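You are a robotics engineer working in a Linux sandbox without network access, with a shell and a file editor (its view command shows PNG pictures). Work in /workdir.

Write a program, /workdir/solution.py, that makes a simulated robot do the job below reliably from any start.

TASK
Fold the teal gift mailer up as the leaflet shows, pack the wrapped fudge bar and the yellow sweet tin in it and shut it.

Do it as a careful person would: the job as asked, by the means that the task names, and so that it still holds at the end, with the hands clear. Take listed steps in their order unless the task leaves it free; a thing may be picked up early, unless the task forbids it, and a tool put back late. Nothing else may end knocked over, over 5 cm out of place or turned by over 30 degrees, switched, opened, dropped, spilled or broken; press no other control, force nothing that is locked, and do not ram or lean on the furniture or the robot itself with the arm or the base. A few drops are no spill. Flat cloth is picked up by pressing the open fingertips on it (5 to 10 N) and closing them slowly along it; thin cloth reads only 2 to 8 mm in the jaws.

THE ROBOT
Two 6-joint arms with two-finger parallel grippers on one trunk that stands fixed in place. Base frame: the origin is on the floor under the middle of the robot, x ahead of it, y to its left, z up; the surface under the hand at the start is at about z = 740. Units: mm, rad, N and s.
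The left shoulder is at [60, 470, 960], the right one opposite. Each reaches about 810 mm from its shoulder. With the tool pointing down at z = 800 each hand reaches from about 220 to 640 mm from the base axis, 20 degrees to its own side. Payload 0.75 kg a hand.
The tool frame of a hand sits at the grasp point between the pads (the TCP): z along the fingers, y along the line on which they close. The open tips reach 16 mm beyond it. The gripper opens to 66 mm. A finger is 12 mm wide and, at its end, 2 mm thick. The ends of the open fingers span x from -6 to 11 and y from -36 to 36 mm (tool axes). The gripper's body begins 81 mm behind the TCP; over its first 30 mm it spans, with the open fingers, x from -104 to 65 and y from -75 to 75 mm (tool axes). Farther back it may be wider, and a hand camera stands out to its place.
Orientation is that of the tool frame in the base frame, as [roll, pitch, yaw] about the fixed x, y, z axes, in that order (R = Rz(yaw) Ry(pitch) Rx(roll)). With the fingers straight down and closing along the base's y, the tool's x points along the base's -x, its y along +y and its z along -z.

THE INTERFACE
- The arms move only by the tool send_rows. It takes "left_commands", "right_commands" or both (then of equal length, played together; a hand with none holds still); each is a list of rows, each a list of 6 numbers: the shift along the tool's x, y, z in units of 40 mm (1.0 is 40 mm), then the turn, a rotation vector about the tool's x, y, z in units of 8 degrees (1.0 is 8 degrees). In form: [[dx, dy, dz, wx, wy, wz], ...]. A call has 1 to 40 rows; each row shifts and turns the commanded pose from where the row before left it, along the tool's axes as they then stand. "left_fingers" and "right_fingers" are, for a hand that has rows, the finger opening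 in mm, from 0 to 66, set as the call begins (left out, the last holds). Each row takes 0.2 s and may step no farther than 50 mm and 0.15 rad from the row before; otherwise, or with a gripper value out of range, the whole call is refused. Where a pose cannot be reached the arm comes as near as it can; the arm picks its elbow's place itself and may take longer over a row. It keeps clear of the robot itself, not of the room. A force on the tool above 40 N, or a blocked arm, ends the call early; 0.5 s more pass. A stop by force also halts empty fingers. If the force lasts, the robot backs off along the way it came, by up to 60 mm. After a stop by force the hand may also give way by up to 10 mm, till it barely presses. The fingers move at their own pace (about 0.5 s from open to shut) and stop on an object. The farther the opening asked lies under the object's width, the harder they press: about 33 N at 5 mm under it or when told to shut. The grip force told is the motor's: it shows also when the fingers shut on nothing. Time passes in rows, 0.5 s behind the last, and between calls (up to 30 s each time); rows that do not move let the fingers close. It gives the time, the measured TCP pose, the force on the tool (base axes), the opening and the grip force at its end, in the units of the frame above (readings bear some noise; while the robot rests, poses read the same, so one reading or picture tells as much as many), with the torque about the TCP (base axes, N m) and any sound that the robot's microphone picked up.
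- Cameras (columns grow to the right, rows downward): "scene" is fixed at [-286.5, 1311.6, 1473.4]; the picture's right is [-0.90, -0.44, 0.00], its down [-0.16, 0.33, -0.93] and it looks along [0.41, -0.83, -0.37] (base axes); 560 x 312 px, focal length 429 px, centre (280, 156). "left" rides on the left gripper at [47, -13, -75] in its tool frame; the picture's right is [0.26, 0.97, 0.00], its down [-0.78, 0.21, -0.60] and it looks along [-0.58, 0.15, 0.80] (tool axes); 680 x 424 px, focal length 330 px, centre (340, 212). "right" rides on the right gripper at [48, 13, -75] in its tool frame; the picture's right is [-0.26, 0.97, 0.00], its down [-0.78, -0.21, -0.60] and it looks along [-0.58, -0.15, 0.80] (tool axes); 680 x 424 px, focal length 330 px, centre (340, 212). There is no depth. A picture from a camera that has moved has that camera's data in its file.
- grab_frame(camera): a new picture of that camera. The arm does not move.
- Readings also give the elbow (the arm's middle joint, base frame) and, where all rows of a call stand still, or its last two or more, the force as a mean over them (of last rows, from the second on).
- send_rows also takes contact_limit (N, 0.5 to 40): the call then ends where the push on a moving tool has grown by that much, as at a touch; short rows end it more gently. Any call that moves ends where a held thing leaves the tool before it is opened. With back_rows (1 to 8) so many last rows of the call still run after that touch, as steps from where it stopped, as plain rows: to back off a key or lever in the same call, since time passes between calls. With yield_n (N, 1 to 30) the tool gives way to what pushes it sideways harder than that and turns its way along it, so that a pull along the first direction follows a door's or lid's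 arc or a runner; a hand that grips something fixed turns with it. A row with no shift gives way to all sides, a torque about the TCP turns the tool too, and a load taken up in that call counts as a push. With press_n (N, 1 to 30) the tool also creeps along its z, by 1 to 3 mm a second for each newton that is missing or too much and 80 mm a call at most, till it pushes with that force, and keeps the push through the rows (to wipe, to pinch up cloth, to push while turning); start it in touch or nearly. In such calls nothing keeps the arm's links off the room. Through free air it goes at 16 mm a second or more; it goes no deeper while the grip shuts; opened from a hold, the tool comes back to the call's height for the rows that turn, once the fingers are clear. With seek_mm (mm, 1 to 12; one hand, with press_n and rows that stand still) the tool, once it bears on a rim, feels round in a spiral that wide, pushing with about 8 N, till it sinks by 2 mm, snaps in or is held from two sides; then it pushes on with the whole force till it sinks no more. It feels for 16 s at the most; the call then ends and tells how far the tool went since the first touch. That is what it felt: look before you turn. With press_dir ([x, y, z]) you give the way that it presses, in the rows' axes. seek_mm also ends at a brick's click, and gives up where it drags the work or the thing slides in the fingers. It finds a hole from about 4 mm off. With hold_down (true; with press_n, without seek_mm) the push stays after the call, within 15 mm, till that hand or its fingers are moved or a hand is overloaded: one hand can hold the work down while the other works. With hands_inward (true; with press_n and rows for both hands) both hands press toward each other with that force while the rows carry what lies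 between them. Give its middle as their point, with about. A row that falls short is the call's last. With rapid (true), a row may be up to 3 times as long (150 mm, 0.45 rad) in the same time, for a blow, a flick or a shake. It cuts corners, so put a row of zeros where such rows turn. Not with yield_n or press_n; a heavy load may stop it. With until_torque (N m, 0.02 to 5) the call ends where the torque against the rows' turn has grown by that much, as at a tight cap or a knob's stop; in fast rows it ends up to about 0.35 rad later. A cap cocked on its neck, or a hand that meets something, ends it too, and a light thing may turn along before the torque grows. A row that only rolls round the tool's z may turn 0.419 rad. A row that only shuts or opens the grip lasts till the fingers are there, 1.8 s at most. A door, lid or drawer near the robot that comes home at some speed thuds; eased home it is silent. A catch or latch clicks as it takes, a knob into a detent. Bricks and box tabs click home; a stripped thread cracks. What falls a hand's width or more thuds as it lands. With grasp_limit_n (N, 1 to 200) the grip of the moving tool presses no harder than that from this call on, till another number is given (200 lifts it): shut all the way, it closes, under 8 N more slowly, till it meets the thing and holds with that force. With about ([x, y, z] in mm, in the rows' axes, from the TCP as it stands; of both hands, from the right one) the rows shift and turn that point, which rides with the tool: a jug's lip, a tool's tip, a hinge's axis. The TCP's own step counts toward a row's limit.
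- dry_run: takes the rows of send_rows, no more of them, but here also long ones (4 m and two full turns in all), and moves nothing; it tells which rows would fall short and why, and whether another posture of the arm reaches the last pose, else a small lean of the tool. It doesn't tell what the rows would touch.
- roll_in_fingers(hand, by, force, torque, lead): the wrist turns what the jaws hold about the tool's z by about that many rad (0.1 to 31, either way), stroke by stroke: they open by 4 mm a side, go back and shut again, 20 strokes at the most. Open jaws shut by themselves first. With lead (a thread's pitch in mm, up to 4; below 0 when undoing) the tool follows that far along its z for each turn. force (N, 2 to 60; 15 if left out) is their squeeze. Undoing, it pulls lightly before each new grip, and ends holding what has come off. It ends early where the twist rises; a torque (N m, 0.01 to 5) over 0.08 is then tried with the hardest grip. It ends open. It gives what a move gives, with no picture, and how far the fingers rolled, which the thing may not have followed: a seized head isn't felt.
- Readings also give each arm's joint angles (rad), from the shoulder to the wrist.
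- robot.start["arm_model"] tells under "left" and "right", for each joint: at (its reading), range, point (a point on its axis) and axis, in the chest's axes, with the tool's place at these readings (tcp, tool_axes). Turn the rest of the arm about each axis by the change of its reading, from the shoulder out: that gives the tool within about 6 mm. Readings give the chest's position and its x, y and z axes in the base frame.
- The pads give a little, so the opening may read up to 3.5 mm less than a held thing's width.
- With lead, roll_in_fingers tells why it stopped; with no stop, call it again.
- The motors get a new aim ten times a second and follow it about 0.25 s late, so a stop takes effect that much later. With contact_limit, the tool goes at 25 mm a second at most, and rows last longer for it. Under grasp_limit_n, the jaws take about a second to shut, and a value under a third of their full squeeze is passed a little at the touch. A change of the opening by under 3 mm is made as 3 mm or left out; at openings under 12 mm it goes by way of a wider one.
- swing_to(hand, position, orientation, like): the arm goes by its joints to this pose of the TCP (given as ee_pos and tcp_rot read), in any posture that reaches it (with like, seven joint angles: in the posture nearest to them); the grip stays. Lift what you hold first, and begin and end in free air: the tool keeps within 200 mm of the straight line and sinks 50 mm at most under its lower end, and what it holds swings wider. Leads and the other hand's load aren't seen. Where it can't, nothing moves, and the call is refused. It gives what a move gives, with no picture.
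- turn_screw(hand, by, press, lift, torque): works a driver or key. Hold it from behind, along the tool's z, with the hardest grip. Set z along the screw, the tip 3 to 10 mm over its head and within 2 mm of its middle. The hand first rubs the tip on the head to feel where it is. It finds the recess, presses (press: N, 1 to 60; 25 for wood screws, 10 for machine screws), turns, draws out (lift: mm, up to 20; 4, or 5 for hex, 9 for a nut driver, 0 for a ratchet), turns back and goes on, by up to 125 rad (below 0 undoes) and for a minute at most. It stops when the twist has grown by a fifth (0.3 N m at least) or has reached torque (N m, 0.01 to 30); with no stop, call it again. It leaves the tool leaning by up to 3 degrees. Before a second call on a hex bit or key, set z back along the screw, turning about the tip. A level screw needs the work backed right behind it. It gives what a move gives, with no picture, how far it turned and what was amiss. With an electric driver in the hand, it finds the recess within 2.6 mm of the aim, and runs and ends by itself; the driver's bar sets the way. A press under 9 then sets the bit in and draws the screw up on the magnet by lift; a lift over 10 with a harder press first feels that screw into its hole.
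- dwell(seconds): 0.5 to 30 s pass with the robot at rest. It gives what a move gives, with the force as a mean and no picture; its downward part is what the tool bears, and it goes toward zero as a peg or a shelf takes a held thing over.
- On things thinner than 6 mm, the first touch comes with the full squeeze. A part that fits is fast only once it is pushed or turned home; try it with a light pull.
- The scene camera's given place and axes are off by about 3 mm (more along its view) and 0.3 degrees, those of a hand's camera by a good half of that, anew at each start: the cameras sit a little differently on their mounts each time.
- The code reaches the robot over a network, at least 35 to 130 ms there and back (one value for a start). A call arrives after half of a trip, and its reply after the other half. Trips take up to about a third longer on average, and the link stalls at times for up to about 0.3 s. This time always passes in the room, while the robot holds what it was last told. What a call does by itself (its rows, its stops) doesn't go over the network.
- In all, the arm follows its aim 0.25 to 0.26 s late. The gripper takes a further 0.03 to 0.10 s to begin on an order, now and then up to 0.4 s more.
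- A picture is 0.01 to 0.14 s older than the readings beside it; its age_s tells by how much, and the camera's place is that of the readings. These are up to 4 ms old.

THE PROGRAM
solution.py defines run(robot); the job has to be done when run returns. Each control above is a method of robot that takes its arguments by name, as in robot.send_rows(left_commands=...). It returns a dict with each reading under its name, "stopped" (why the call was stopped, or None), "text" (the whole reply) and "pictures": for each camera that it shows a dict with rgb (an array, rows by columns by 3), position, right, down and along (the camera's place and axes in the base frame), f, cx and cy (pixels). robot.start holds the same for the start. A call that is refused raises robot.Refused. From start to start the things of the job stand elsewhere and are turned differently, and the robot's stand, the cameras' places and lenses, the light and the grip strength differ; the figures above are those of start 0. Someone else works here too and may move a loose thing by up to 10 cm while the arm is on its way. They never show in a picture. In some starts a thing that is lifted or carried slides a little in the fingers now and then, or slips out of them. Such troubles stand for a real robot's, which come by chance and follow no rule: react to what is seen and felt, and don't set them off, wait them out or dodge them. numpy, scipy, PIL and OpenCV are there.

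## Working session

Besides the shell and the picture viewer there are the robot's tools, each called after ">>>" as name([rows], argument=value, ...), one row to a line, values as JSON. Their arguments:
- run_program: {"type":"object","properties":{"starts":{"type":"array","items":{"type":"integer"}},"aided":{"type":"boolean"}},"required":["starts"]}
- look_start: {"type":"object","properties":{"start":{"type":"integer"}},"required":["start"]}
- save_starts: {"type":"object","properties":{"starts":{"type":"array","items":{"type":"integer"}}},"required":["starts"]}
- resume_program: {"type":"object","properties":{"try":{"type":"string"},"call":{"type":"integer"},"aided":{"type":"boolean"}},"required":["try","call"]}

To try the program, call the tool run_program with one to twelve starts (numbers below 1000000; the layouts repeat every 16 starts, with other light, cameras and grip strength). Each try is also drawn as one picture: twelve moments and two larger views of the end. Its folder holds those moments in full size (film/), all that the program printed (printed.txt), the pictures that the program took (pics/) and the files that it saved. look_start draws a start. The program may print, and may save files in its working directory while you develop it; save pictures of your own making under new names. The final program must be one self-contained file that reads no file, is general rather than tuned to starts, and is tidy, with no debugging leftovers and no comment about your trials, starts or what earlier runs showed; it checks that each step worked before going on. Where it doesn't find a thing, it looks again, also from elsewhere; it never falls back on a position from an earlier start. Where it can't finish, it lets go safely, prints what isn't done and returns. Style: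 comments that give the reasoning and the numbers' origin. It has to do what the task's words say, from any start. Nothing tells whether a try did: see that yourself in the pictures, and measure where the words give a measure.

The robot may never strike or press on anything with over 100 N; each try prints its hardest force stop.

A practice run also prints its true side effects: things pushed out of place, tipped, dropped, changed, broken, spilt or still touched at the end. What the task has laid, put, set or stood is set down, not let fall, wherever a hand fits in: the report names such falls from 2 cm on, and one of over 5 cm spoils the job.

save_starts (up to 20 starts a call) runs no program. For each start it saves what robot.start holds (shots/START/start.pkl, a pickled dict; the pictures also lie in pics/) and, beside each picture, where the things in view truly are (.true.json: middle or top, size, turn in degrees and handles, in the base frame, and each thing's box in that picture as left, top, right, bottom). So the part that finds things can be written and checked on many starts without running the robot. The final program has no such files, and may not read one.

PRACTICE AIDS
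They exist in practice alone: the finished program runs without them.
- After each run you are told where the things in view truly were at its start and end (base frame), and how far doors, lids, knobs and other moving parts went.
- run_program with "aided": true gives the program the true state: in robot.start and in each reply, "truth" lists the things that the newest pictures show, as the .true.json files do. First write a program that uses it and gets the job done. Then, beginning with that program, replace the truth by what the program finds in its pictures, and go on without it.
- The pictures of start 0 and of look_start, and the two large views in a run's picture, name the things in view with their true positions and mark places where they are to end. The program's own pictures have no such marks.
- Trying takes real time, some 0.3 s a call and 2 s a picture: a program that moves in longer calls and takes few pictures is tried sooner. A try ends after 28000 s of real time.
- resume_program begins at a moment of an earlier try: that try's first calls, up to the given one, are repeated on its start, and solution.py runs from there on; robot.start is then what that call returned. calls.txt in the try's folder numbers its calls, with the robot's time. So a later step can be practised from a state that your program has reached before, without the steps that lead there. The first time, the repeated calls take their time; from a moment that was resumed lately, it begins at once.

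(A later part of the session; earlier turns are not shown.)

```bash
cd /workdir && ls && wc -l src/* exp/* tools/* && cat src/a_base.py src/b_motion.py
```

```text
bak
build.py
exp
pics
runs
shots
solution.py
src
start0
tools
v
  142 src/a_base.py
  213 src/b_motion.py
  220 src/c_blank.py
  106 src/d_survey.py
  114 src/dev.py
   64 src/e_model.py
  108 src/g_work.py
    6 exp/e1.py
   20 exp/e10.py
   22 exp/e11.py
   19 exp/e12.py
   26 exp/e2.py
   30 exp/e3.py
   24 exp/e4.py
   18 exp/e5.py
   20 exp/e6.py
   22 exp/e7.py
   50 exp/e8.py
   18 exp/e9.py
   22 exp/lib.py
   15 tools/c1.py
   20 tools/c2.py
   42 tools/c3.py
   40 tools/c4.py
   14 tools/c5.py
   37 tools/clash.py
   23 tools/f1.py
   31 tools/f2.py
   36 tools/f3.py
   19 tools/f4.py
   22 tools/f5.py
   79 tools/fit0.py
   19 tools/geo.py
   19 tools/k1.py
   44 tools/kin.py
    8 tools/lg.py
   80 tools/mock.py
   15 tools/mont.py
   12 tools/t1.py
   12 tools/t2.py
   10 tools/tab.py
 1861 total
import cv2
import numpy as np
from scipy import ndimage as ndi
from scipy.optimize import least_squares
from scipy.spatial.transform import Rotation

TABLE = 740.0                        # height of the work top, from the task sheet
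UP = np.array([0.0, 0.0, 1.0])
DOWN = np.diag([-1.0, 1.0, -1.0])    # fingers straight down, closing along the base's y
TIP = np.array([3.3, 0.0, 16.0])     # middle of the two fingertip edges in the tool frame
JOINTS = [0, 1, 3, 4, 5, 6]          # the third of the seven readings is a dummy


class Failed(Exception):
    """A step that could not be brought to its end."""


def vec(*a):
    return np.array(a, float)


def unit(v):
    return np.asarray(v, float) / np.linalg.norm(v)


def rot(w):
    """Rotation matrix of a rotation vector."""
    t = np.sqrt(w[0] * w[0] + w[1] * w[1] + w[2] * w[2])
    if t < 1e-12:
        return np.eye(3)
    x, y, z = w[0] / t, w[1] / t, w[2] / t
    k = np.array([[0, -z, y], [z, 0, -x], [-y, x, 0]])
    return np.eye(3) + np.sin(t) * k + (1 - np.cos(t)) * k @ k


def rotvec(m):
    return Rotation.from_matrix(m).as_rotvec()


def rx(deg):
    return rot((np.radians(deg), 0, 0))


def ry(deg):
    return rot((0, np.radians(deg), 0))


def rz(deg):
    return rot((0, 0, np.radians(deg)))


def sind(deg):
    return np.sin(np.radians(deg))


def cosd(deg):
    return np.cos(np.radians(deg))


class Pose:
    """A rigid frame: origin p and axes R (columns)."""

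    def __init__(self, p, R):
        self.p, self.R = np.array(p, float), np.array(R, float)

    def __matmul__(self, other):
        if isinstance(other, Pose):
            return Pose(self.R @ other.p + self.p, self.R @ other.R)
        return np.asarray(other, float) @ self.R.T + self.p

    def inv(self):
        return Pose(-self.R.T @ self.p, self.R.T)

    def moved(self, d):
        return Pose(self.p + d, self.R)

    def toward(self, other, u):
        return Pose(self.p + (other.p - self.p) * u, self.R @ rot(rotvec(self.R.T @ other.R) * u))

    def gap(self, other):
        """Distance in mm and angle in rad to another pose."""
        return np.linalg.norm(other.p - self.p), np.linalg.norm(rotvec(self.R.T @ other.R))

    def yaw(self):
        return np.degrees(np.arctan2(self.R[1, 0], self.R[0, 0]))


def flat(x, y, yaw):
    """A frame that lies on the work top."""
    return Pose((x, y, TABLE), rz(yaw))


class Chain:
    """Kinematics of one arm, from robot.start["arm_model"]."""

    def __init__(self, start, name):
        m = start["arm_model"][name]
        chest = Pose(start["chest position"], np.array(start["chest axes"]).T)
        self.at = np.array(m["at"])[JOINTS]
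        self.range = np.array(m["range"])[JOINTS]
        self.point = chest @ np.array(m["point"])[JOINTS]
        self.axis = np.array([unit(chest.R @ a) for a in np.array(m["axis"])[JOINTS]])
        axes = Rotation.from_matrix(np.array(m["tool_axes"]).T).as_matrix()
        self.tool = chest @ Pose(m["tcp"], axes)

    def links(self, q):
        """Tool pose, and a point on and the direction of each joint's axis."""
        R, t, points, axes = np.eye(3), np.zeros(3), [], []
        for point, axis, turn in zip(self.point, self.axis, q - self.at):
            points.append(R @ point + t)
            axes.append(R @ axis)
            step = rot(axis * turn)
            t = R @ (point - step @ point) + t
            R = R @ step
        return Pose(t, R) @ self.tool, np.array(points), np.array(axes)

    def fk(self, q):
        return self.links(q)[0]

    def ik(self, goal, q):
        """Joint angles nearest to q for a tool pose, and what is left of the error (mm)."""
        q = np.array(q, float)
        for _ in range(40):
            tool, points, axes = self.links(q)
            err = np.r_[goal.p - tool.p, 200 * rotvec(goal.R @ tool.R.T)]
            if np.linalg.norm(err) < 0.05:
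                break
            jac = np.vstack([np.cross(axes, tool.p - points).T, 200 * axes.T])
            step = np.linalg.solve(jac.T @ jac + 25 * np.eye(6), jac.T @ err)
            q = np.clip(q + step * min(1, 0.3 / np.abs(step).max()), *self.range.T)
        return q, np.linalg.norm(err)

    def gravity(self, q):
        """Rough gravity torque at each joint (N m); link masses typical of such an arm."""
        tool, pts, axes = self.links(q)
        mass = vec(0.8, 0.35, 0.4, 0.2, 0.7)
        middle = np.vstack([(pts[1:5] + pts[2:6]) / 2, tool @ (-8, 0, -95)])
        out = np.zeros(6)
        for j in range(1, 6):
            lever = (mass[j - 1:, None] * (middle[j - 1:] - pts[j])).sum(0) / 1000
            out[j] = np.cross(lever, -9.81 * UP) @ axes[j]
        return out


# ---------------------------------------------------------------- moving the arms

STIFFNESS = vec(90, 265, 240, 40, 95, 20)     # N m/rad of each joint: reported torque over its lag


class Hand:
    """One arm: its calibration, its commanded pose and its soft joints.

    All poses outside this class are true poses of the fingertips' middle (TIP).
    """

    def __init__(self, start, name):
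        self.name, self.side = name, 1 if name == "left" else -1
        self.chain = Chain(start, name)
        self.zero = np.zeros(6)              # true joint angle minus its reading
        self.shift = np.zeros(3)             # error of the arm's foot
        self.q = self.chain.at.copy()
        self.read(start)
        self.command = self.reading
        pic = start["pictures"][name]
        self.mount0 = self.reading.inv() @ camera_pose(pic)
        self.mount = self.mount0             # camera in the tool frame
        # A joint rests short of its command by sag + friction, both growing with its
        # load (rad, and rad per N m); starting values, refined in learn().
        self.sag, self.sag_load = np.zeros(6), vec(0, -2.3, -3.0, -8.0, -4.0, 0) / 1000
        self.friction = vec(5.0, 3.0, 2.0, 3.0, 2.0, 5.0) / 1000
        self.friction_load = vec(0, 1.2, 1.4, 0, 0, 0) / 1000
        self.way = np.zeros(6)               # the side of its friction each joint stands on
        self.aim = self.q.copy()             # the joint readings last aimed at

    def read(self, reply):
        n = self.name
        self.reading = Pose(reply[n + "_ee_pos"], Rotation.from_euler("xyz", reply[n + "_tcp_rot"]).as_matrix())
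        self.q = self.chain.ik(self.reading, np.array(reply[n + "_joint angles"])[JOINTS])[0]
        self.opening = reply[n + "_opening"]
        self.force = np.array(reply[n + "_ft_force"])

    def tool(self, q=None):
        return self.chain.fk((self.q if q is None else q) + self.zero).moved(self.shift)

    def tip(self, q=None):
        tool = self.tool(q)
        return Pose(tool @ TIP, tool.R)

    def goal(self):
        return self.tip(self.aim)

    def camera(self, q=None):
        return self.tool(q) @ self.mount

    def joints_for(self, tip, near):
        q, err = self.chain.ik(Pose(tip @ -TIP - self.shift, tip.R), near + self.zero)
        return q - self.zero, err

    def solve(self, tip):
        """Joint readings for a pose, in the usual posture: elbow up, wrist bent downward."""
        wrist = tip @ (0, 0, -216) - self.chain.point[1]
        waist = -self.side * np.arctan2(wrist[1], wrist[0])
        seed = vec(waist, 0.4, 1.2, 0, 1.5, 0)
        start = self.chain.fk(seed)
        roll = (start.R.T @ tip.R)[:2, 0]
        seed[5] = np.arctan2(roll[1], roll[0]) * np.sign(start.R[:, 2] @ self.chain.links(seed)[2][5])
        return self.joints_for(tip, seed)

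    def arc(self, tip, lowest=0):
        """Poses on the way to tip that turn each joint evenly, kept above a height."""
        q, err = self.solve(tip)
        if err > 3:
            raise Failed("the %s hand cannot reach %s" % (self.name, np.round(tip.p)))
        count = int(np.abs(q - self.aim).max() / 0.08) + 2
        poses = [self.tip(self.aim + (q - self.aim) * u) for u in np.linspace(0, 1, count)[1:-1]]
        return [p.moved(UP * max(0, lowest - p.p[2])) for p in poses] + [tip]

    def loaded(self, tip, force, point=None):
        """Where to send the fingertips so that, held up at tip, they push with this force (at a point)."""
        q = self.joints_for(tip, self.aim)[0]
        _, points, axes = self.chain.links(q + self.zero)
        return self.tip(q + np.cross(axes, (tip.p if point is None else point) - self.shift - points) @ force / 1000 / STIFFNESS)

    def lag(self, q, way):
        load = self.chain.gravity(q)
        return self.sag + self.sag_load * load + way * (self.friction + self.friction_load * np.abs(load))

    def rows(self, path):
        """Rows that take the fingertips through a list of poses, leading each joint by its lag."""
        qs, q = [], self.aim
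        for pose in path:
            q, err = self.joints_for(pose, q)
            if err > 3:
                raise Failed("the %s hand cannot reach %s" % (self.name, np.round(pose.p)))
            qs.append(q)
        rows, last = [], self.aim
        for q in qs:
            # the lead changes sides over 2 mrad of travel, so that a resting joint is not shaken
            self.way = np.clip(self.way + (q - last) / 0.001, -1, 1)
            last = q
            target = self.chain.fk(q + self.lag(q, self.way))
            step = self.command.inv() @ target
            turn = rotvec(step.R)
            scale = min(1, 48 / max(np.linalg.norm(step.p), 1e-6), 0.145 / max(np.linalg.norm(turn), 1e-6))
            rows.append([float(v) for v in np.r_[step.p / 40, turn / np.radians(8)] * scale])
            self.command = self.command @ Pose(step.p * scale, rot(turn * scale))
        self.aim = last
        return rows

    def learn(self, gain=0.8):
        """After a move through free air, what is left of the error is sag."""
        if np.abs(self.aim - self.q).max() < 0.15:
            self.sag += gain * np.clip(self.aim - self.q, -0.02, 0.02)

    def error(self):
        return self.tip().p - self.goal().p


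def camera_pose(pic):
    axes = np.array([pic["right"], pic["down"], pic["along"]]).T
    return Pose(pic["position"], Rotation.from_matrix(axes).as_matrix())


def efforts(hand, keys):
    """Running length of a list of key poses, in mm; a radian of the tool or of a joint counts as 250."""
    q, out = hand.aim, [0.0]
    for a, b in zip(keys, keys[1:]):
        new = hand.joints_for(b, q)[0]
        shift, turn = a.gap(b)
        out.append(out[-1] + max(shift, 250 * turn, 250 * np.abs(new - q).max(), 1e-3))
        q = new
    return np.array(out)


def sample(keys, effort, count):
    """count poses along a list of key poses, evenly spaced in effort, without the first."""
    out = []
    for e in np.linspace(0, effort[-1], count + 1)[1:]:
        i = min(np.searchsorted(effort, e), len(keys) - 1)
        out.append(keys[i - 1].toward(keys[i], (e - effort[i - 1]) / (effort[i] - effort[i - 1])))
    return out


class Rig:
    """Both arms and the cameras."""

    def __init__(self, robot):
        self.robot = robot
        self.left, self.right = Hand(robot.start, "left"), Hand(robot.start, "right")
        self.hands = (self.left, self.right)
        self.reply = robot.start

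    def other(self, hand):
        return self.left if hand is self.right else self.right

    def take(self, reply):
        self.reply = reply
        for hand in self.hands:
            hand.read(reply)
        return reply

    def move(self, paths, speed=150, fingers=None, free=False, rest=0, **options):
        """Take hands along their key poses ({hand: [pose, ...]}), together, at speed mm/s.

        With free, the hands touch nothing, so what they lag by is learned as sag.
        Returns False if a force ended the move early.
        """
        keys = {h: [h.goal()] + ([p] if isinstance(p, Pose) else list(p)) for h, p in paths.items()}
        effort = {h: efforts(h, ks) for h, ks in keys.items()}
        count = int(np.ceil(max(e[-1] for e in effort.values()) / (0.2 * min(speed, 170))))
        poses = {h: sample(ks, effort[h], count) + [ks[-1]] * rest for h, ks in keys.items()}
        for first in range(0, count + rest, 40):
            args = {h.name + "_commands": h.rows(p[first:first + 40]) for h, p in poses.items()}
            args.update({h.name + "_fingers": float(w) for h, w in (fingers or {}).items()})
            reply = self.take(self.robot.send_rows(**args, **options))
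            if reply["stopped"]:
                self.stopped(paths)
                return False
        for hand in paths:
            if free is True or (free and hand in free):
                hand.learn()
        return True

    def stopped(self, hands):
        """After a stop the robot takes the measured pose as its command."""
        for hand in hands:
            hand.command, hand.aim, hand.way = hand.reading, hand.q.copy(), np.zeros(6)

    def settle(self, hands, within=1.2, tries=3):
        """Bring hands in free air to within so many mm of their goal."""
        for _ in range(tries):
            off = [h for h in hands if np.linalg.norm(h.error()) > within]
            if not off:
                return
            paths = {h: h.goal() for h in off}
            for hand in off:
                hand.aim = hand.q.copy()
            self.move(paths, 40, free=True)

    def place(self, paths, speed=150, fingers=None, within=1.2):
        """Move through free air and end exactly."""
        done = self.move(paths, speed, fingers, free=True, rest=1)
        if done:
            self.settle(list(paths), within)
        return done

    def grip(self, fingers, rows=4, **options):
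        self.move({h: h.goal() for h in fingers}, fingers=fingers, rest=rows - 1, **options)

    def look(self, hand):
        """A picture from a hand's camera, with the joint readings it was taken at."""
        pic = dict(self.robot.grab_frame(camera=hand.name)["pictures"][hand.name])
        reading = camera_pose(pic) @ hand.mount0.inv()
        pic.update(hand=hand, q=hand.chain.ik(reading, hand.q)[0], opening=hand.opening)
        return pic
```

```bash
cd /workdir && cat src/e_model.py src/g_work.py src/dev.py exp/e12.py exp/lib.py build.py
```

```text
# ---------------------------------------------------------------- the mailer as hinged panels

WALL, SIDE, EAR = 53.5, 88.3, 85.0       # creases of front and back wall (x), side walls and ears (y)
HEIGHT = 60.7                            # from the floor's crease to the next one


def make_panels():
    """name: (parent, a point of the crease, the direction away from it, outline), all on the flat blank."""
    def whole(half):
        return half + [(x, -y) for x, y in half[::-1]]

    panels = {
        "floor": (None, (0, 0), (1, 0), whole([(WALL, SIDE), (-WALL, SIDE)])),
        "front": ("floor", (-WALL, 0), (-1, 0), whole([(-WALL, EAR), (-114.2, EAR), (-114.2, 10), (-107, 7), (-104, 1)])),
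        "back": ("floor", (WALL, 0), (1, 0), whole([(114.2, EAR), (WALL, EAR)])),
        "lid": ("back", (114.2, 0), (1, 0), whole([(217.7, 76.7), (114.2, 76.7)])),
        "tuck": ("lid", (217.7, 0), (1, 0), whole([(272, 50), (270.3, 58), (265.6, 65.1), (258.4, 69.8), (250, 71.5), (217.7, 71.5)])),
    }
    ear = [(56.5, EAR), (112, EAR), (111, 109), (97.5, 133), (60, 133), (56.5, 129)]
    sides = {
        "outer": ("floor", SIDE, [(-54.3, SIDE), (54.3, SIDE), (54.3, 149.3), (-54.3, 149.3)]),
        "top": ("outer", 149.3, [(-50.3, 149.3), (50.3, 149.3), (50.3, 156.1), (-50.3, 156.1)]),
        "inner": ("top", 156.1, [(-50.3, 156.1), (50.3, 156.1), (48, 215), (-48, 215)]),
        "front ear": ("front", EAR, [(-x, y) for x, y in ear]),
        "back ear": ("back", EAR, ear),
        "wing": ("lid", 76.7, [(117.5, 76.7), (211.5, 76.7), (194, 128), (161.5, 128), (150, 120.5), (140, 113),
                               (130, 103), (122, 91), (118, 80)]),
    }
    for side in (1, -1):
        for name, (parent, crease, outline) in sides.items():
            panels[name, side] = (parent if parent in panels else (parent, side), (0, side * crease), (0, side),
                                  [(x, side * y) for x, y in outline])
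    return {name: (parent, vec(*point, CARD / 2), vec(*out, 0), np.array([(x, y, CARD / 2) for x, y in outline]))
            for name, (parent, point, out, outline) in panels.items()}


PANELS = make_panels()


class Mailer:
    """Where the mailer stands, and how far each panel is folded up from its parent (degrees)."""

    def __init__(self, pose, angles=None):
        self.pose = pose
        self.angles = {name: 0.0 for name in PANELS if name != "floor"}
        self.angles.update(angles or {})

    def folded(self, angles):
        return Mailer(self.pose, {**self.angles, **angles})

    def frame(self, name):
        """The pose that takes a panel's points on the flat blank to where they are now."""
        parent, crease, out, _ = PANELS[name]
        if parent is None:
            return self.pose
        turn = rot(np.cross(out, UP) * np.radians(self.angles[name]))
        return self.frame(parent) @ Pose(crease - turn @ crease, turn)

    def on(self, name, radius, along=0.0, off=0.0):
        """A point of a panel: so far from its crease, along the crease's x or y, and off its outer face."""
        _, crease, out, _ = PANELS[name]
        return self.frame(name) @ (crease + out * radius + np.abs(np.cross(out, UP)) * along - UP * (off + CARD / 2))


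# ---------------------------------------------------------------- basic moves on the mailer

def leaning(azimuth, tilt, roll=0):
    """Tool axes of a hand that leans by tilt toward an azimuth.

    With roll 0 the fingers are abreast and the camera is below; with roll +-90 one lies over the other.
    """
    return rz(azimuth - 180) @ ry(-tilt) @ DOWN @ rz(roll)


def stacked(azimuth, tilt, camera=180):
    """One finger over the other, with the camera toward an azimuth. Also the lower finger's sign."""
    roll = 90 if sind(camera - azimuth) * (leaning(0, 0, 90)[1, 0]) > 0 else -90
    return leaning(azimuth, tilt, roll), int(np.sign(leaning(0, 0, roll)[0, 1]))


def finger_at(point, R, sign, opening):
    """The pose that puts the tip of one finger (sign: its side along the tool's y) at a point."""
    return Pose(np.asarray(point, float) - R[:, 1] * sign * opening / 2, R)


def steps(first, last, size=5):
    return np.linspace(first, last, int(np.ceil(abs(last - first) / size)) + 1)


def travel(rig, poses, lowest=850, fingers=None):
    """Through free air to {hand: pose}."""
    rig.move({h: h.arc(p, lowest) for h, p in poses.items()}, 170, fingers, free=True, rest=1)


def press(rig, poses, force=12.0):
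    """Come straight down on the card at {hand: pose} and lean on it."""
    rig.place({h: p.moved(UP * 8) for h, p in poses.items()}, 100, fingers={h: 0 for h in poses}, within=2)
    rig.move({h: [p, h.loaded(p, -UP * force)] for h, p in poses.items()}, 25)


def let_go(rig, hands, rise=40):
    """Take the load off first, so that the card isn't dragged."""
    rig.move({h: [h.tip(), h.tip().moved(UP * 10), h.tip().moved(UP * rise)] for h in hands}, 60)


def curl(rig, hand, box, name, length, along, angle=32, weight=17, squeeze=13, camera=180):
    """Bend a flat panel up: one finger stands on its crease, the other squeezes its edge, and the hand rocks."""
    _, crease, out, _ = PANELS[name]
    azimuth = box.pose.yaw() + np.degrees(np.arctan2(out[1], out[0]))
    foot = box.on(name, length - 61, along, -CARD)

    def rocked(tilt, opening, force):
        R, outer = stacked(azimuth, tilt, camera)
        return hand.loaded(finger_at(foot, R, -outer, opening), -UP * force, foot)

    travel(rig, {hand: rocked(1.5, 66, 0).moved(UP * 60)}, TABLE + 80, {hand: 66})
    rig.place({hand: rocked(1.5, 66, 0).moved(UP * 8)}, 80)
    rig.move({hand: [rocked(1.5, 66, 0), rocked(1.5, 66, weight)]}, 25)
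    rig.move({hand: rocked(1.5, 61, weight)}, fingers={hand: 50}, rest=5, grasp_limit_n=squeeze)
    width = hand.opening
    rig.move({hand: [rocked(a, width, weight) for a in steps(1.5, -angle)[1:]]}, 60, rest=3)
    say(rig, 'curled', box.pose, [hand]); print(width, hand.opening, rig.reply[hand.name + '_grip_force'], end=' ')
    rig.move({hand: rocked(-angle, 66, 3)}, fingers={hand: 66}, rest=2, grasp_limit_n=200)
    let_go(rig, [hand], 50)
    say(rig, 'free', box.pose, [hand])


def sweep(box, name, R, keys, along):
    """Poses of the shut fingers' tip on a panel's outer face, through (angle, radius) keys."""
    poses = []
    for (a0, r0), (a1, r1) in zip(keys, keys[1:]):
        for u in np.linspace(0, 1, int(abs(a1 - a0) / 5) + 2)[1:]:
            poses.append(Pose(box.folded({name: a0 + (a1 - a0) * u}).on(name, r0 + (r1 - r0) * u, along, 1), R))
    return poses


def raise_front(rig, box):
    left, right = rig.hands
    hold = Pose(box.pose @ (20, 20, CARD), leaning(box.pose.yaw(), 40))
    R, _ = stacked(box.pose.yaw() + 180, 50)
    start = Pose(box.pose @ (-126, 25, 6), R)
    travel(rig, {left: hold.moved(UP * 60), right: start.moved(UP * 50)}, TABLE + 80, {left: 0, right: 0})
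    press(rig, {left: hold}, 14)
    rig.place({right: start}, 80)
    rig.move({right: [Pose(box.pose @ (-105, 25, 6), R)] + sweep(box, "front", R, [(15, 48), (125, 48)], 25)}, 50)
    say(rig, '125', box.pose, [right])
    rig.move({right: sweep(box, "front", R, [(125, 48), (150, 48)], 25)}, 40)
    dwell(rig, 20); say(rig, 'dwelt', box.pose, [right])
    rig.move({right: sweep(box, "front", R, [(150, 48), (60, 55)], 25)}, 80)
    let_go(rig, [left, right], 90)
    say(rig, 'front', box.pose, [right])


def raise_back(rig, box):
    left, right = rig.hands
    hold = Pose(box.pose @ (-8, 141, CARD), leaning(box.pose.yaw() + 120, 42, -5))
    R, _ = stacked(box.pose.yaw(), 50)
    start = Pose(box.pose @ (284, 25, 6), R)
    travel(rig, {right: hold.moved(UP * 90), left: start.moved(UP * 50)}, TABLE + 100, {left: 0, right: 0})
    press(rig, {right: hold}, 16)
    rig.place({left: start}, 80)
    rig.move({left: [Pose(box.pose @ (260, 25, 7), R)] + sweep(box, "back", R, [(4, 205), (40, 195)], 25)}, 60)
    say(rig, '40', box.pose, [left, right])
    keys = [(40, 195), (75, 185), (95, 140), (105, 90), (112, 48), (130, 48), (150, 48)]
    for a, b in zip(keys, keys[1:]):
        rig.move({left: sweep(box, "back", R, [a, b], 25)}, 60); say(rig, str(b), box.pose, [left])
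    dwell(rig, 20); say(rig, 'dwelt', box.pose, [left])
    rig.move({left: sweep(box, "back", R, [(150, 48), (75, 48)], 25) + [Pose(box.pose @ (170, 25, 60), R)]}, 80)
    let_go(rig, [left, right], 100)
    say(rig, 'back', box.pose, [left])


# ======== development harness
import pickle, copy, os
MOCK = False
np.set_printoptions(suppress=True, linewidth=200, precision=1)
SHORT = {'front wall':'FW','back wall':'BW','lid':'LID','tuck flap':'TF','outer wall':'O','wall top':'T','inner wall':'I','front ear':'FE','back ear':'BE','lid wing':'W'}
ORDER = 'FW BW LID TF lO lT lI lFE lBE lW rO rT rI rFE rBE rW'.split()
class Spy:
    """counts calls, keeps the state after each for resuming, logs the truth"""
    def __init__(s, robot, n=0):
        s.robot, s.start, s.Refused, s.n, s.states, s.rig, s.truth, s.log, s.pics = robot, robot.start, robot.Refused, n, {}, None, robot.start.get('truth'), [], []
    def __getattr__(s, name):
        f = getattr(s.robot, name)
        def call(**k):
            r = f(**k); s.n += 1
            if r.get('truth'): s.truth = r['truth']
            if r.get('stopped'): print('   STOP', s.n, r['stopped'][:150])
            for line in r['text'].splitlines():
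                if 'sound' in line or 'heard' in line or 'short' in line: print('   ', s.n, line[:200])
            s.log.append((s.n, name, dict({a: b for a, b in r.items() if a not in ('pictures', 'text')}, cmd={h.name: (h.command.p, h.command.R, h.aim.copy(), h.way.copy(), h.sag.copy()) for h in s.rig.hands})))
            if name == 'grab_frame': s.pics.append((s.n, k['camera'], {a: b for a, b in r['pictures'][k['camera']].items()}, s.truth))
            return r
        return call
def angles(truth):
    out = {}
    for t in truth or []:
        if 'now' in t:
            n = t['name'].replace('teal gift mailer ', ''); p = ''
            if n.startswith(('left', 'right')): p, n = n[0], n.split(' ', 1)[1]
            out[p + SHORT[n]] = t['now']
    return out
def true_box(truth):
    m = [t for t in truth or [] if t['name'] == 'teal gift mailer']
    return m[0] if m else None
def say(rig, tag='', box=None, hands=()):
    s = rig.robot; a = angles(s.truth); m = true_box(s.truth)
    line = '%d %s' % (s.n, tag)
    for h in hands: line += ' %s%s e%s' % (h.name[0], (box.inv() @ h.tip().p).round().astype(int), (box.R.T @ h.error()).round().astype(int))
    line += ' | ' + ' '.join('%s %.0f' % (k, a[k]) for k in ORDER if k in a and abs(a[k]) > .5)
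    if m: line += ' | %d,%d,%d' % (m['centre'][0], m['centre'][1], m['yaw'] + 90) + (' tilt %s' % m['tilt'] if m['tilt'] else '')
    print(line)
KEYS = {'FW':'front','BW':'back','LID':'lid','TF':'tuck'}
for _p,_s in (('l',1),('r',-1)):
    for _k,_n in (('O','outer'),('T','top'),('I','inner'),('FE','front ear'),('BE','back ear'),('W','wing')): KEYS[_p+_k]=(_n,_s)
ALONG = {'front ear':-84,'back ear':84,'wing':166}
def short(n):
    n = n.replace('teal gift mailer ', ''); p = ''
    if n.startswith(('left', 'right')): p, n = n[0], n.split(' ', 1)[1]
    return p + SHORT[n]
def true_mailer(truth, last):
    """the true mailer in the true base frame"""
    m = last.folded({KEYS[k]: v for k, v in angles(truth).items()}); m.pose = flat(0,0,0); A=[];B=[]
    known = {KEYS[k] for k in angles(truth)} | {'floor'}
    for t in truth:
        if t['name']=='teal gift mailer': A.append((0,0)); B.append(t['centre'][:2]); yaw=t['yaw']+90
        elif 'pivot' in t:
            n=KEYS[short(t['name'])]; p=PANELS[n][0]; ok=True
            while p: ok&=p in known; p=PANELS[p][0]
            if ok: A.append(m.on(n,0,ALONG.get(n[0],0),-CARD/2)[:2]); B.append(t['pivot'][:2])
    if len(A)<3: return None
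    A,B=np.array(A,float),np.array(B,float); a,b=A-A.mean(0),B-B.mean(0)
    yaw=np.degrees(np.arctan2((a[:,0]*b[:,1]-a[:,1]*b[:,0]).sum(),(a*b).sum()))
    m.pose=flat(*(B.mean(0)-rz(yaw)[:2,:2]@A.mean(0)),yaw); return m
def gauge(rig, pose):
    rig.right.gauge = pose @ true_mailer(rig.robot.truth, Mailer(pose)).pose.inv() if not MOCK else None
def cheat(rig, box):
    if MOCK: return box
    m = true_mailer(rig.robot.truth, box)
    if m is None: print('no truth'); return box
    m.pose = rig.right.gauge @ m.pose; return m
def true_thing(rig, word):
    if MOCK: return flat(*{'fudge':(305,221,-18),'tin':(497,180,-5)}[word])
    for log in rig.robot.log[::-1]+[(0,0,rig.robot.start)]:
        for t in log[2].get('truth') or []:
            if word in t['name']: return rig.right.gauge @ flat(*t['centre'][:2], t['yaw'])
def mark(rig, name, **extra):
    s = rig.robot
    s.states[name] = copy.deepcopy(dict(n=s.n, hands=[{k: (dict(v.__dict__) if isinstance(v, (Pose, Chain)) else v) for k, v in h.__dict__.items()} for h in rig.hands], extra=extra))
    print('mark', name, s.n)
def plain(x):
    if isinstance(x, Pose): return {'__pose__': (x.p, x.R)}
    if isinstance(x, Hand): return x.name
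    if isinstance(x, Mailer): return {'__mailer__': (plain(x.pose), x.angles)}
    if isinstance(x, dict): return {k: plain(v) for k, v in x.items()}
    if isinstance(x, (list, tuple)): return type(x)(plain(v) for v in x)
    return x
def unplain(x):
    if isinstance(x, dict) and '__mailer__' in x: return Mailer(unplain(x['__mailer__'][0]), x['__mailer__'][1])
    if isinstance(x, dict): return Pose(*x['__pose__']) if '__pose__' in x else {k: unplain(v) for k, v in x.items()}
    if isinstance(x, (list, tuple)): return type(x)(unplain(v) for v in x)
    return x
def restore(robot, st):
    rig = Rig.__new__(Rig); rig.robot = Spy(robot, st['n']); hs = []
    for d in st['hands']:
        h = Hand.__new__(Hand)
        for k, v in d.items():
            if k == 'chain': c = Chain.__new__(Chain); c.__dict__.update(v); v = c
            elif isinstance(v, dict) and set(v) == {'p', 'R'}: v = Pose(v['p'], v['R'])
            setattr(h, k, v)
        hs.append(h)
    rig.left, rig.right = rig.hands = tuple(hs); rig.reply = robot.start
    return rig, st['extra']
def run(robot):
    import traceback, base64
    if STATE: rig, extra = restore(robot, unplain(pickle.loads(base64.b64decode(STATE))))
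    else: rig, extra = Rig(Spy(robot)), {}
    rig.robot.rig = rig
    try: experiment(rig, **extra)
    except Exception: print(traceback.format_exc()[-900:])
    pickle.dump(plain(rig.robot.states), open('states.pkl', 'wb'))
    pickle.dump((rig.robot.log, rig.robot.pics), open('log.pkl', 'wb'))
def dwell(rig, s):
    if not MOCK: rig.take(rig.robot.dwell(seconds=s))
def experiment(rig,box):
    L,R=rig.hands
    travel(rig,{L:parked(L)})
    box=view(rig,R,box,(-60,0,0),-100,260,0)
    carry(rig,box,flat(450,-50,90),{L:(90,110),R:(-90,-110)})
    travel(rig,{L:parked(L)})
    box=view(rig,R,box,(-60,0,0),-100,260,0)
    mark(rig,'site',box=box)
    curl(rig,R,box,'front',HEIGHT,55)
    box=cheat(rig,box)
    raise_front(rig,box)
    travel(rig,{R:parked(R)})
    box=view(rig,L,box,(120,0,0),100,300,0)
    mark(rig,'front',box=box)
    curl(rig,L,box,'tuck',54.3,25)
    box=cheat(rig,box)
    mark(rig,'tuck',box=box)
    raise_back(rig,box)
    mark(rig,'back',box=box)
def carry(rig, box, goal, spots, lean=25):
    keys=lambda h,p,z: Pose(p@(*spots[h],CARD+z), leaning(h.side*110,lean))
    travel(rig,{h:keys(h,box.pose,60) for h in spots},TABLE+80,{h:0 for h in spots})
    press(rig,{h:keys(h,box.pose,0) for h in spots},5)
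    say(rig,'pressed',box.pose,list(spots))
    rig.move({h:[h.loaded(keys(h,box.pose.toward(goal,u),0),-5*UP) for u in np.linspace(0,1,20)] for h in spots},60)
    say(rig,'carried',goal,list(spots))
    let_go(rig,list(spots),60)
    box.pose=goal
def shift_thing(rig,thing,to,width,limit):
    L=rig.left
    g=lambda p,z: Pose(p@(0,0,z),p.R@ry(0)@DOWN)
    travel(rig,{L:g(thing,60)},TABLE+70,{L:66})
    rig.place({L:g(thing,4)},60)
    rig.grip({L:0},8,grasp_limit_n=limit); print(L.opening,rig.reply['left_grip_force'])
    rig.move({L:[g(thing,15),g(to,15)]},120)
    rig.move({L:g(to,4)},30)
    rig.grip({L:66},3,grasp_limit_n=200)
    rig.move({L:g(to,70)},100)
def view(rig,hand,box,target,az,dist=260,tilt=0):
    travel(rig,{hand:viewpoint(hand,box.pose@target,leaning(az,tilt),dist)},TABLE+90)
    rig.look(hand); return cheat(rig,box)
#!/usr/bin/env python3
"""build.py exp.py [run mark]: solution.py = library + harness + experiment"""
import sys,glob,pickle,base64
src=''.join(open(f).read() for f in sorted(glob.glob('/workdir/src/[a-z]_*.py')))
state=''
if len(sys.argv)>2:
    d=glob.glob('/workdir/runs/'+sys.argv[2]+'*')[0]
    st=pickle.load(open(d+'/states.pkl','rb'))[sys.argv[3]]; state=base64.b64encode(pickle.dumps(st)).decode(); print('resume',d.split('/')[-1],st['n'])
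open('/workdir/solution.py','w').write(src+open('/workdir/src/dev.py').read()+'STATE=%r\n'%state+open('/workdir/exp/lib.py').read()+open(sys.argv[1]).read())
compile(open('/workdir/solution.py').read(),'s','exec')
```

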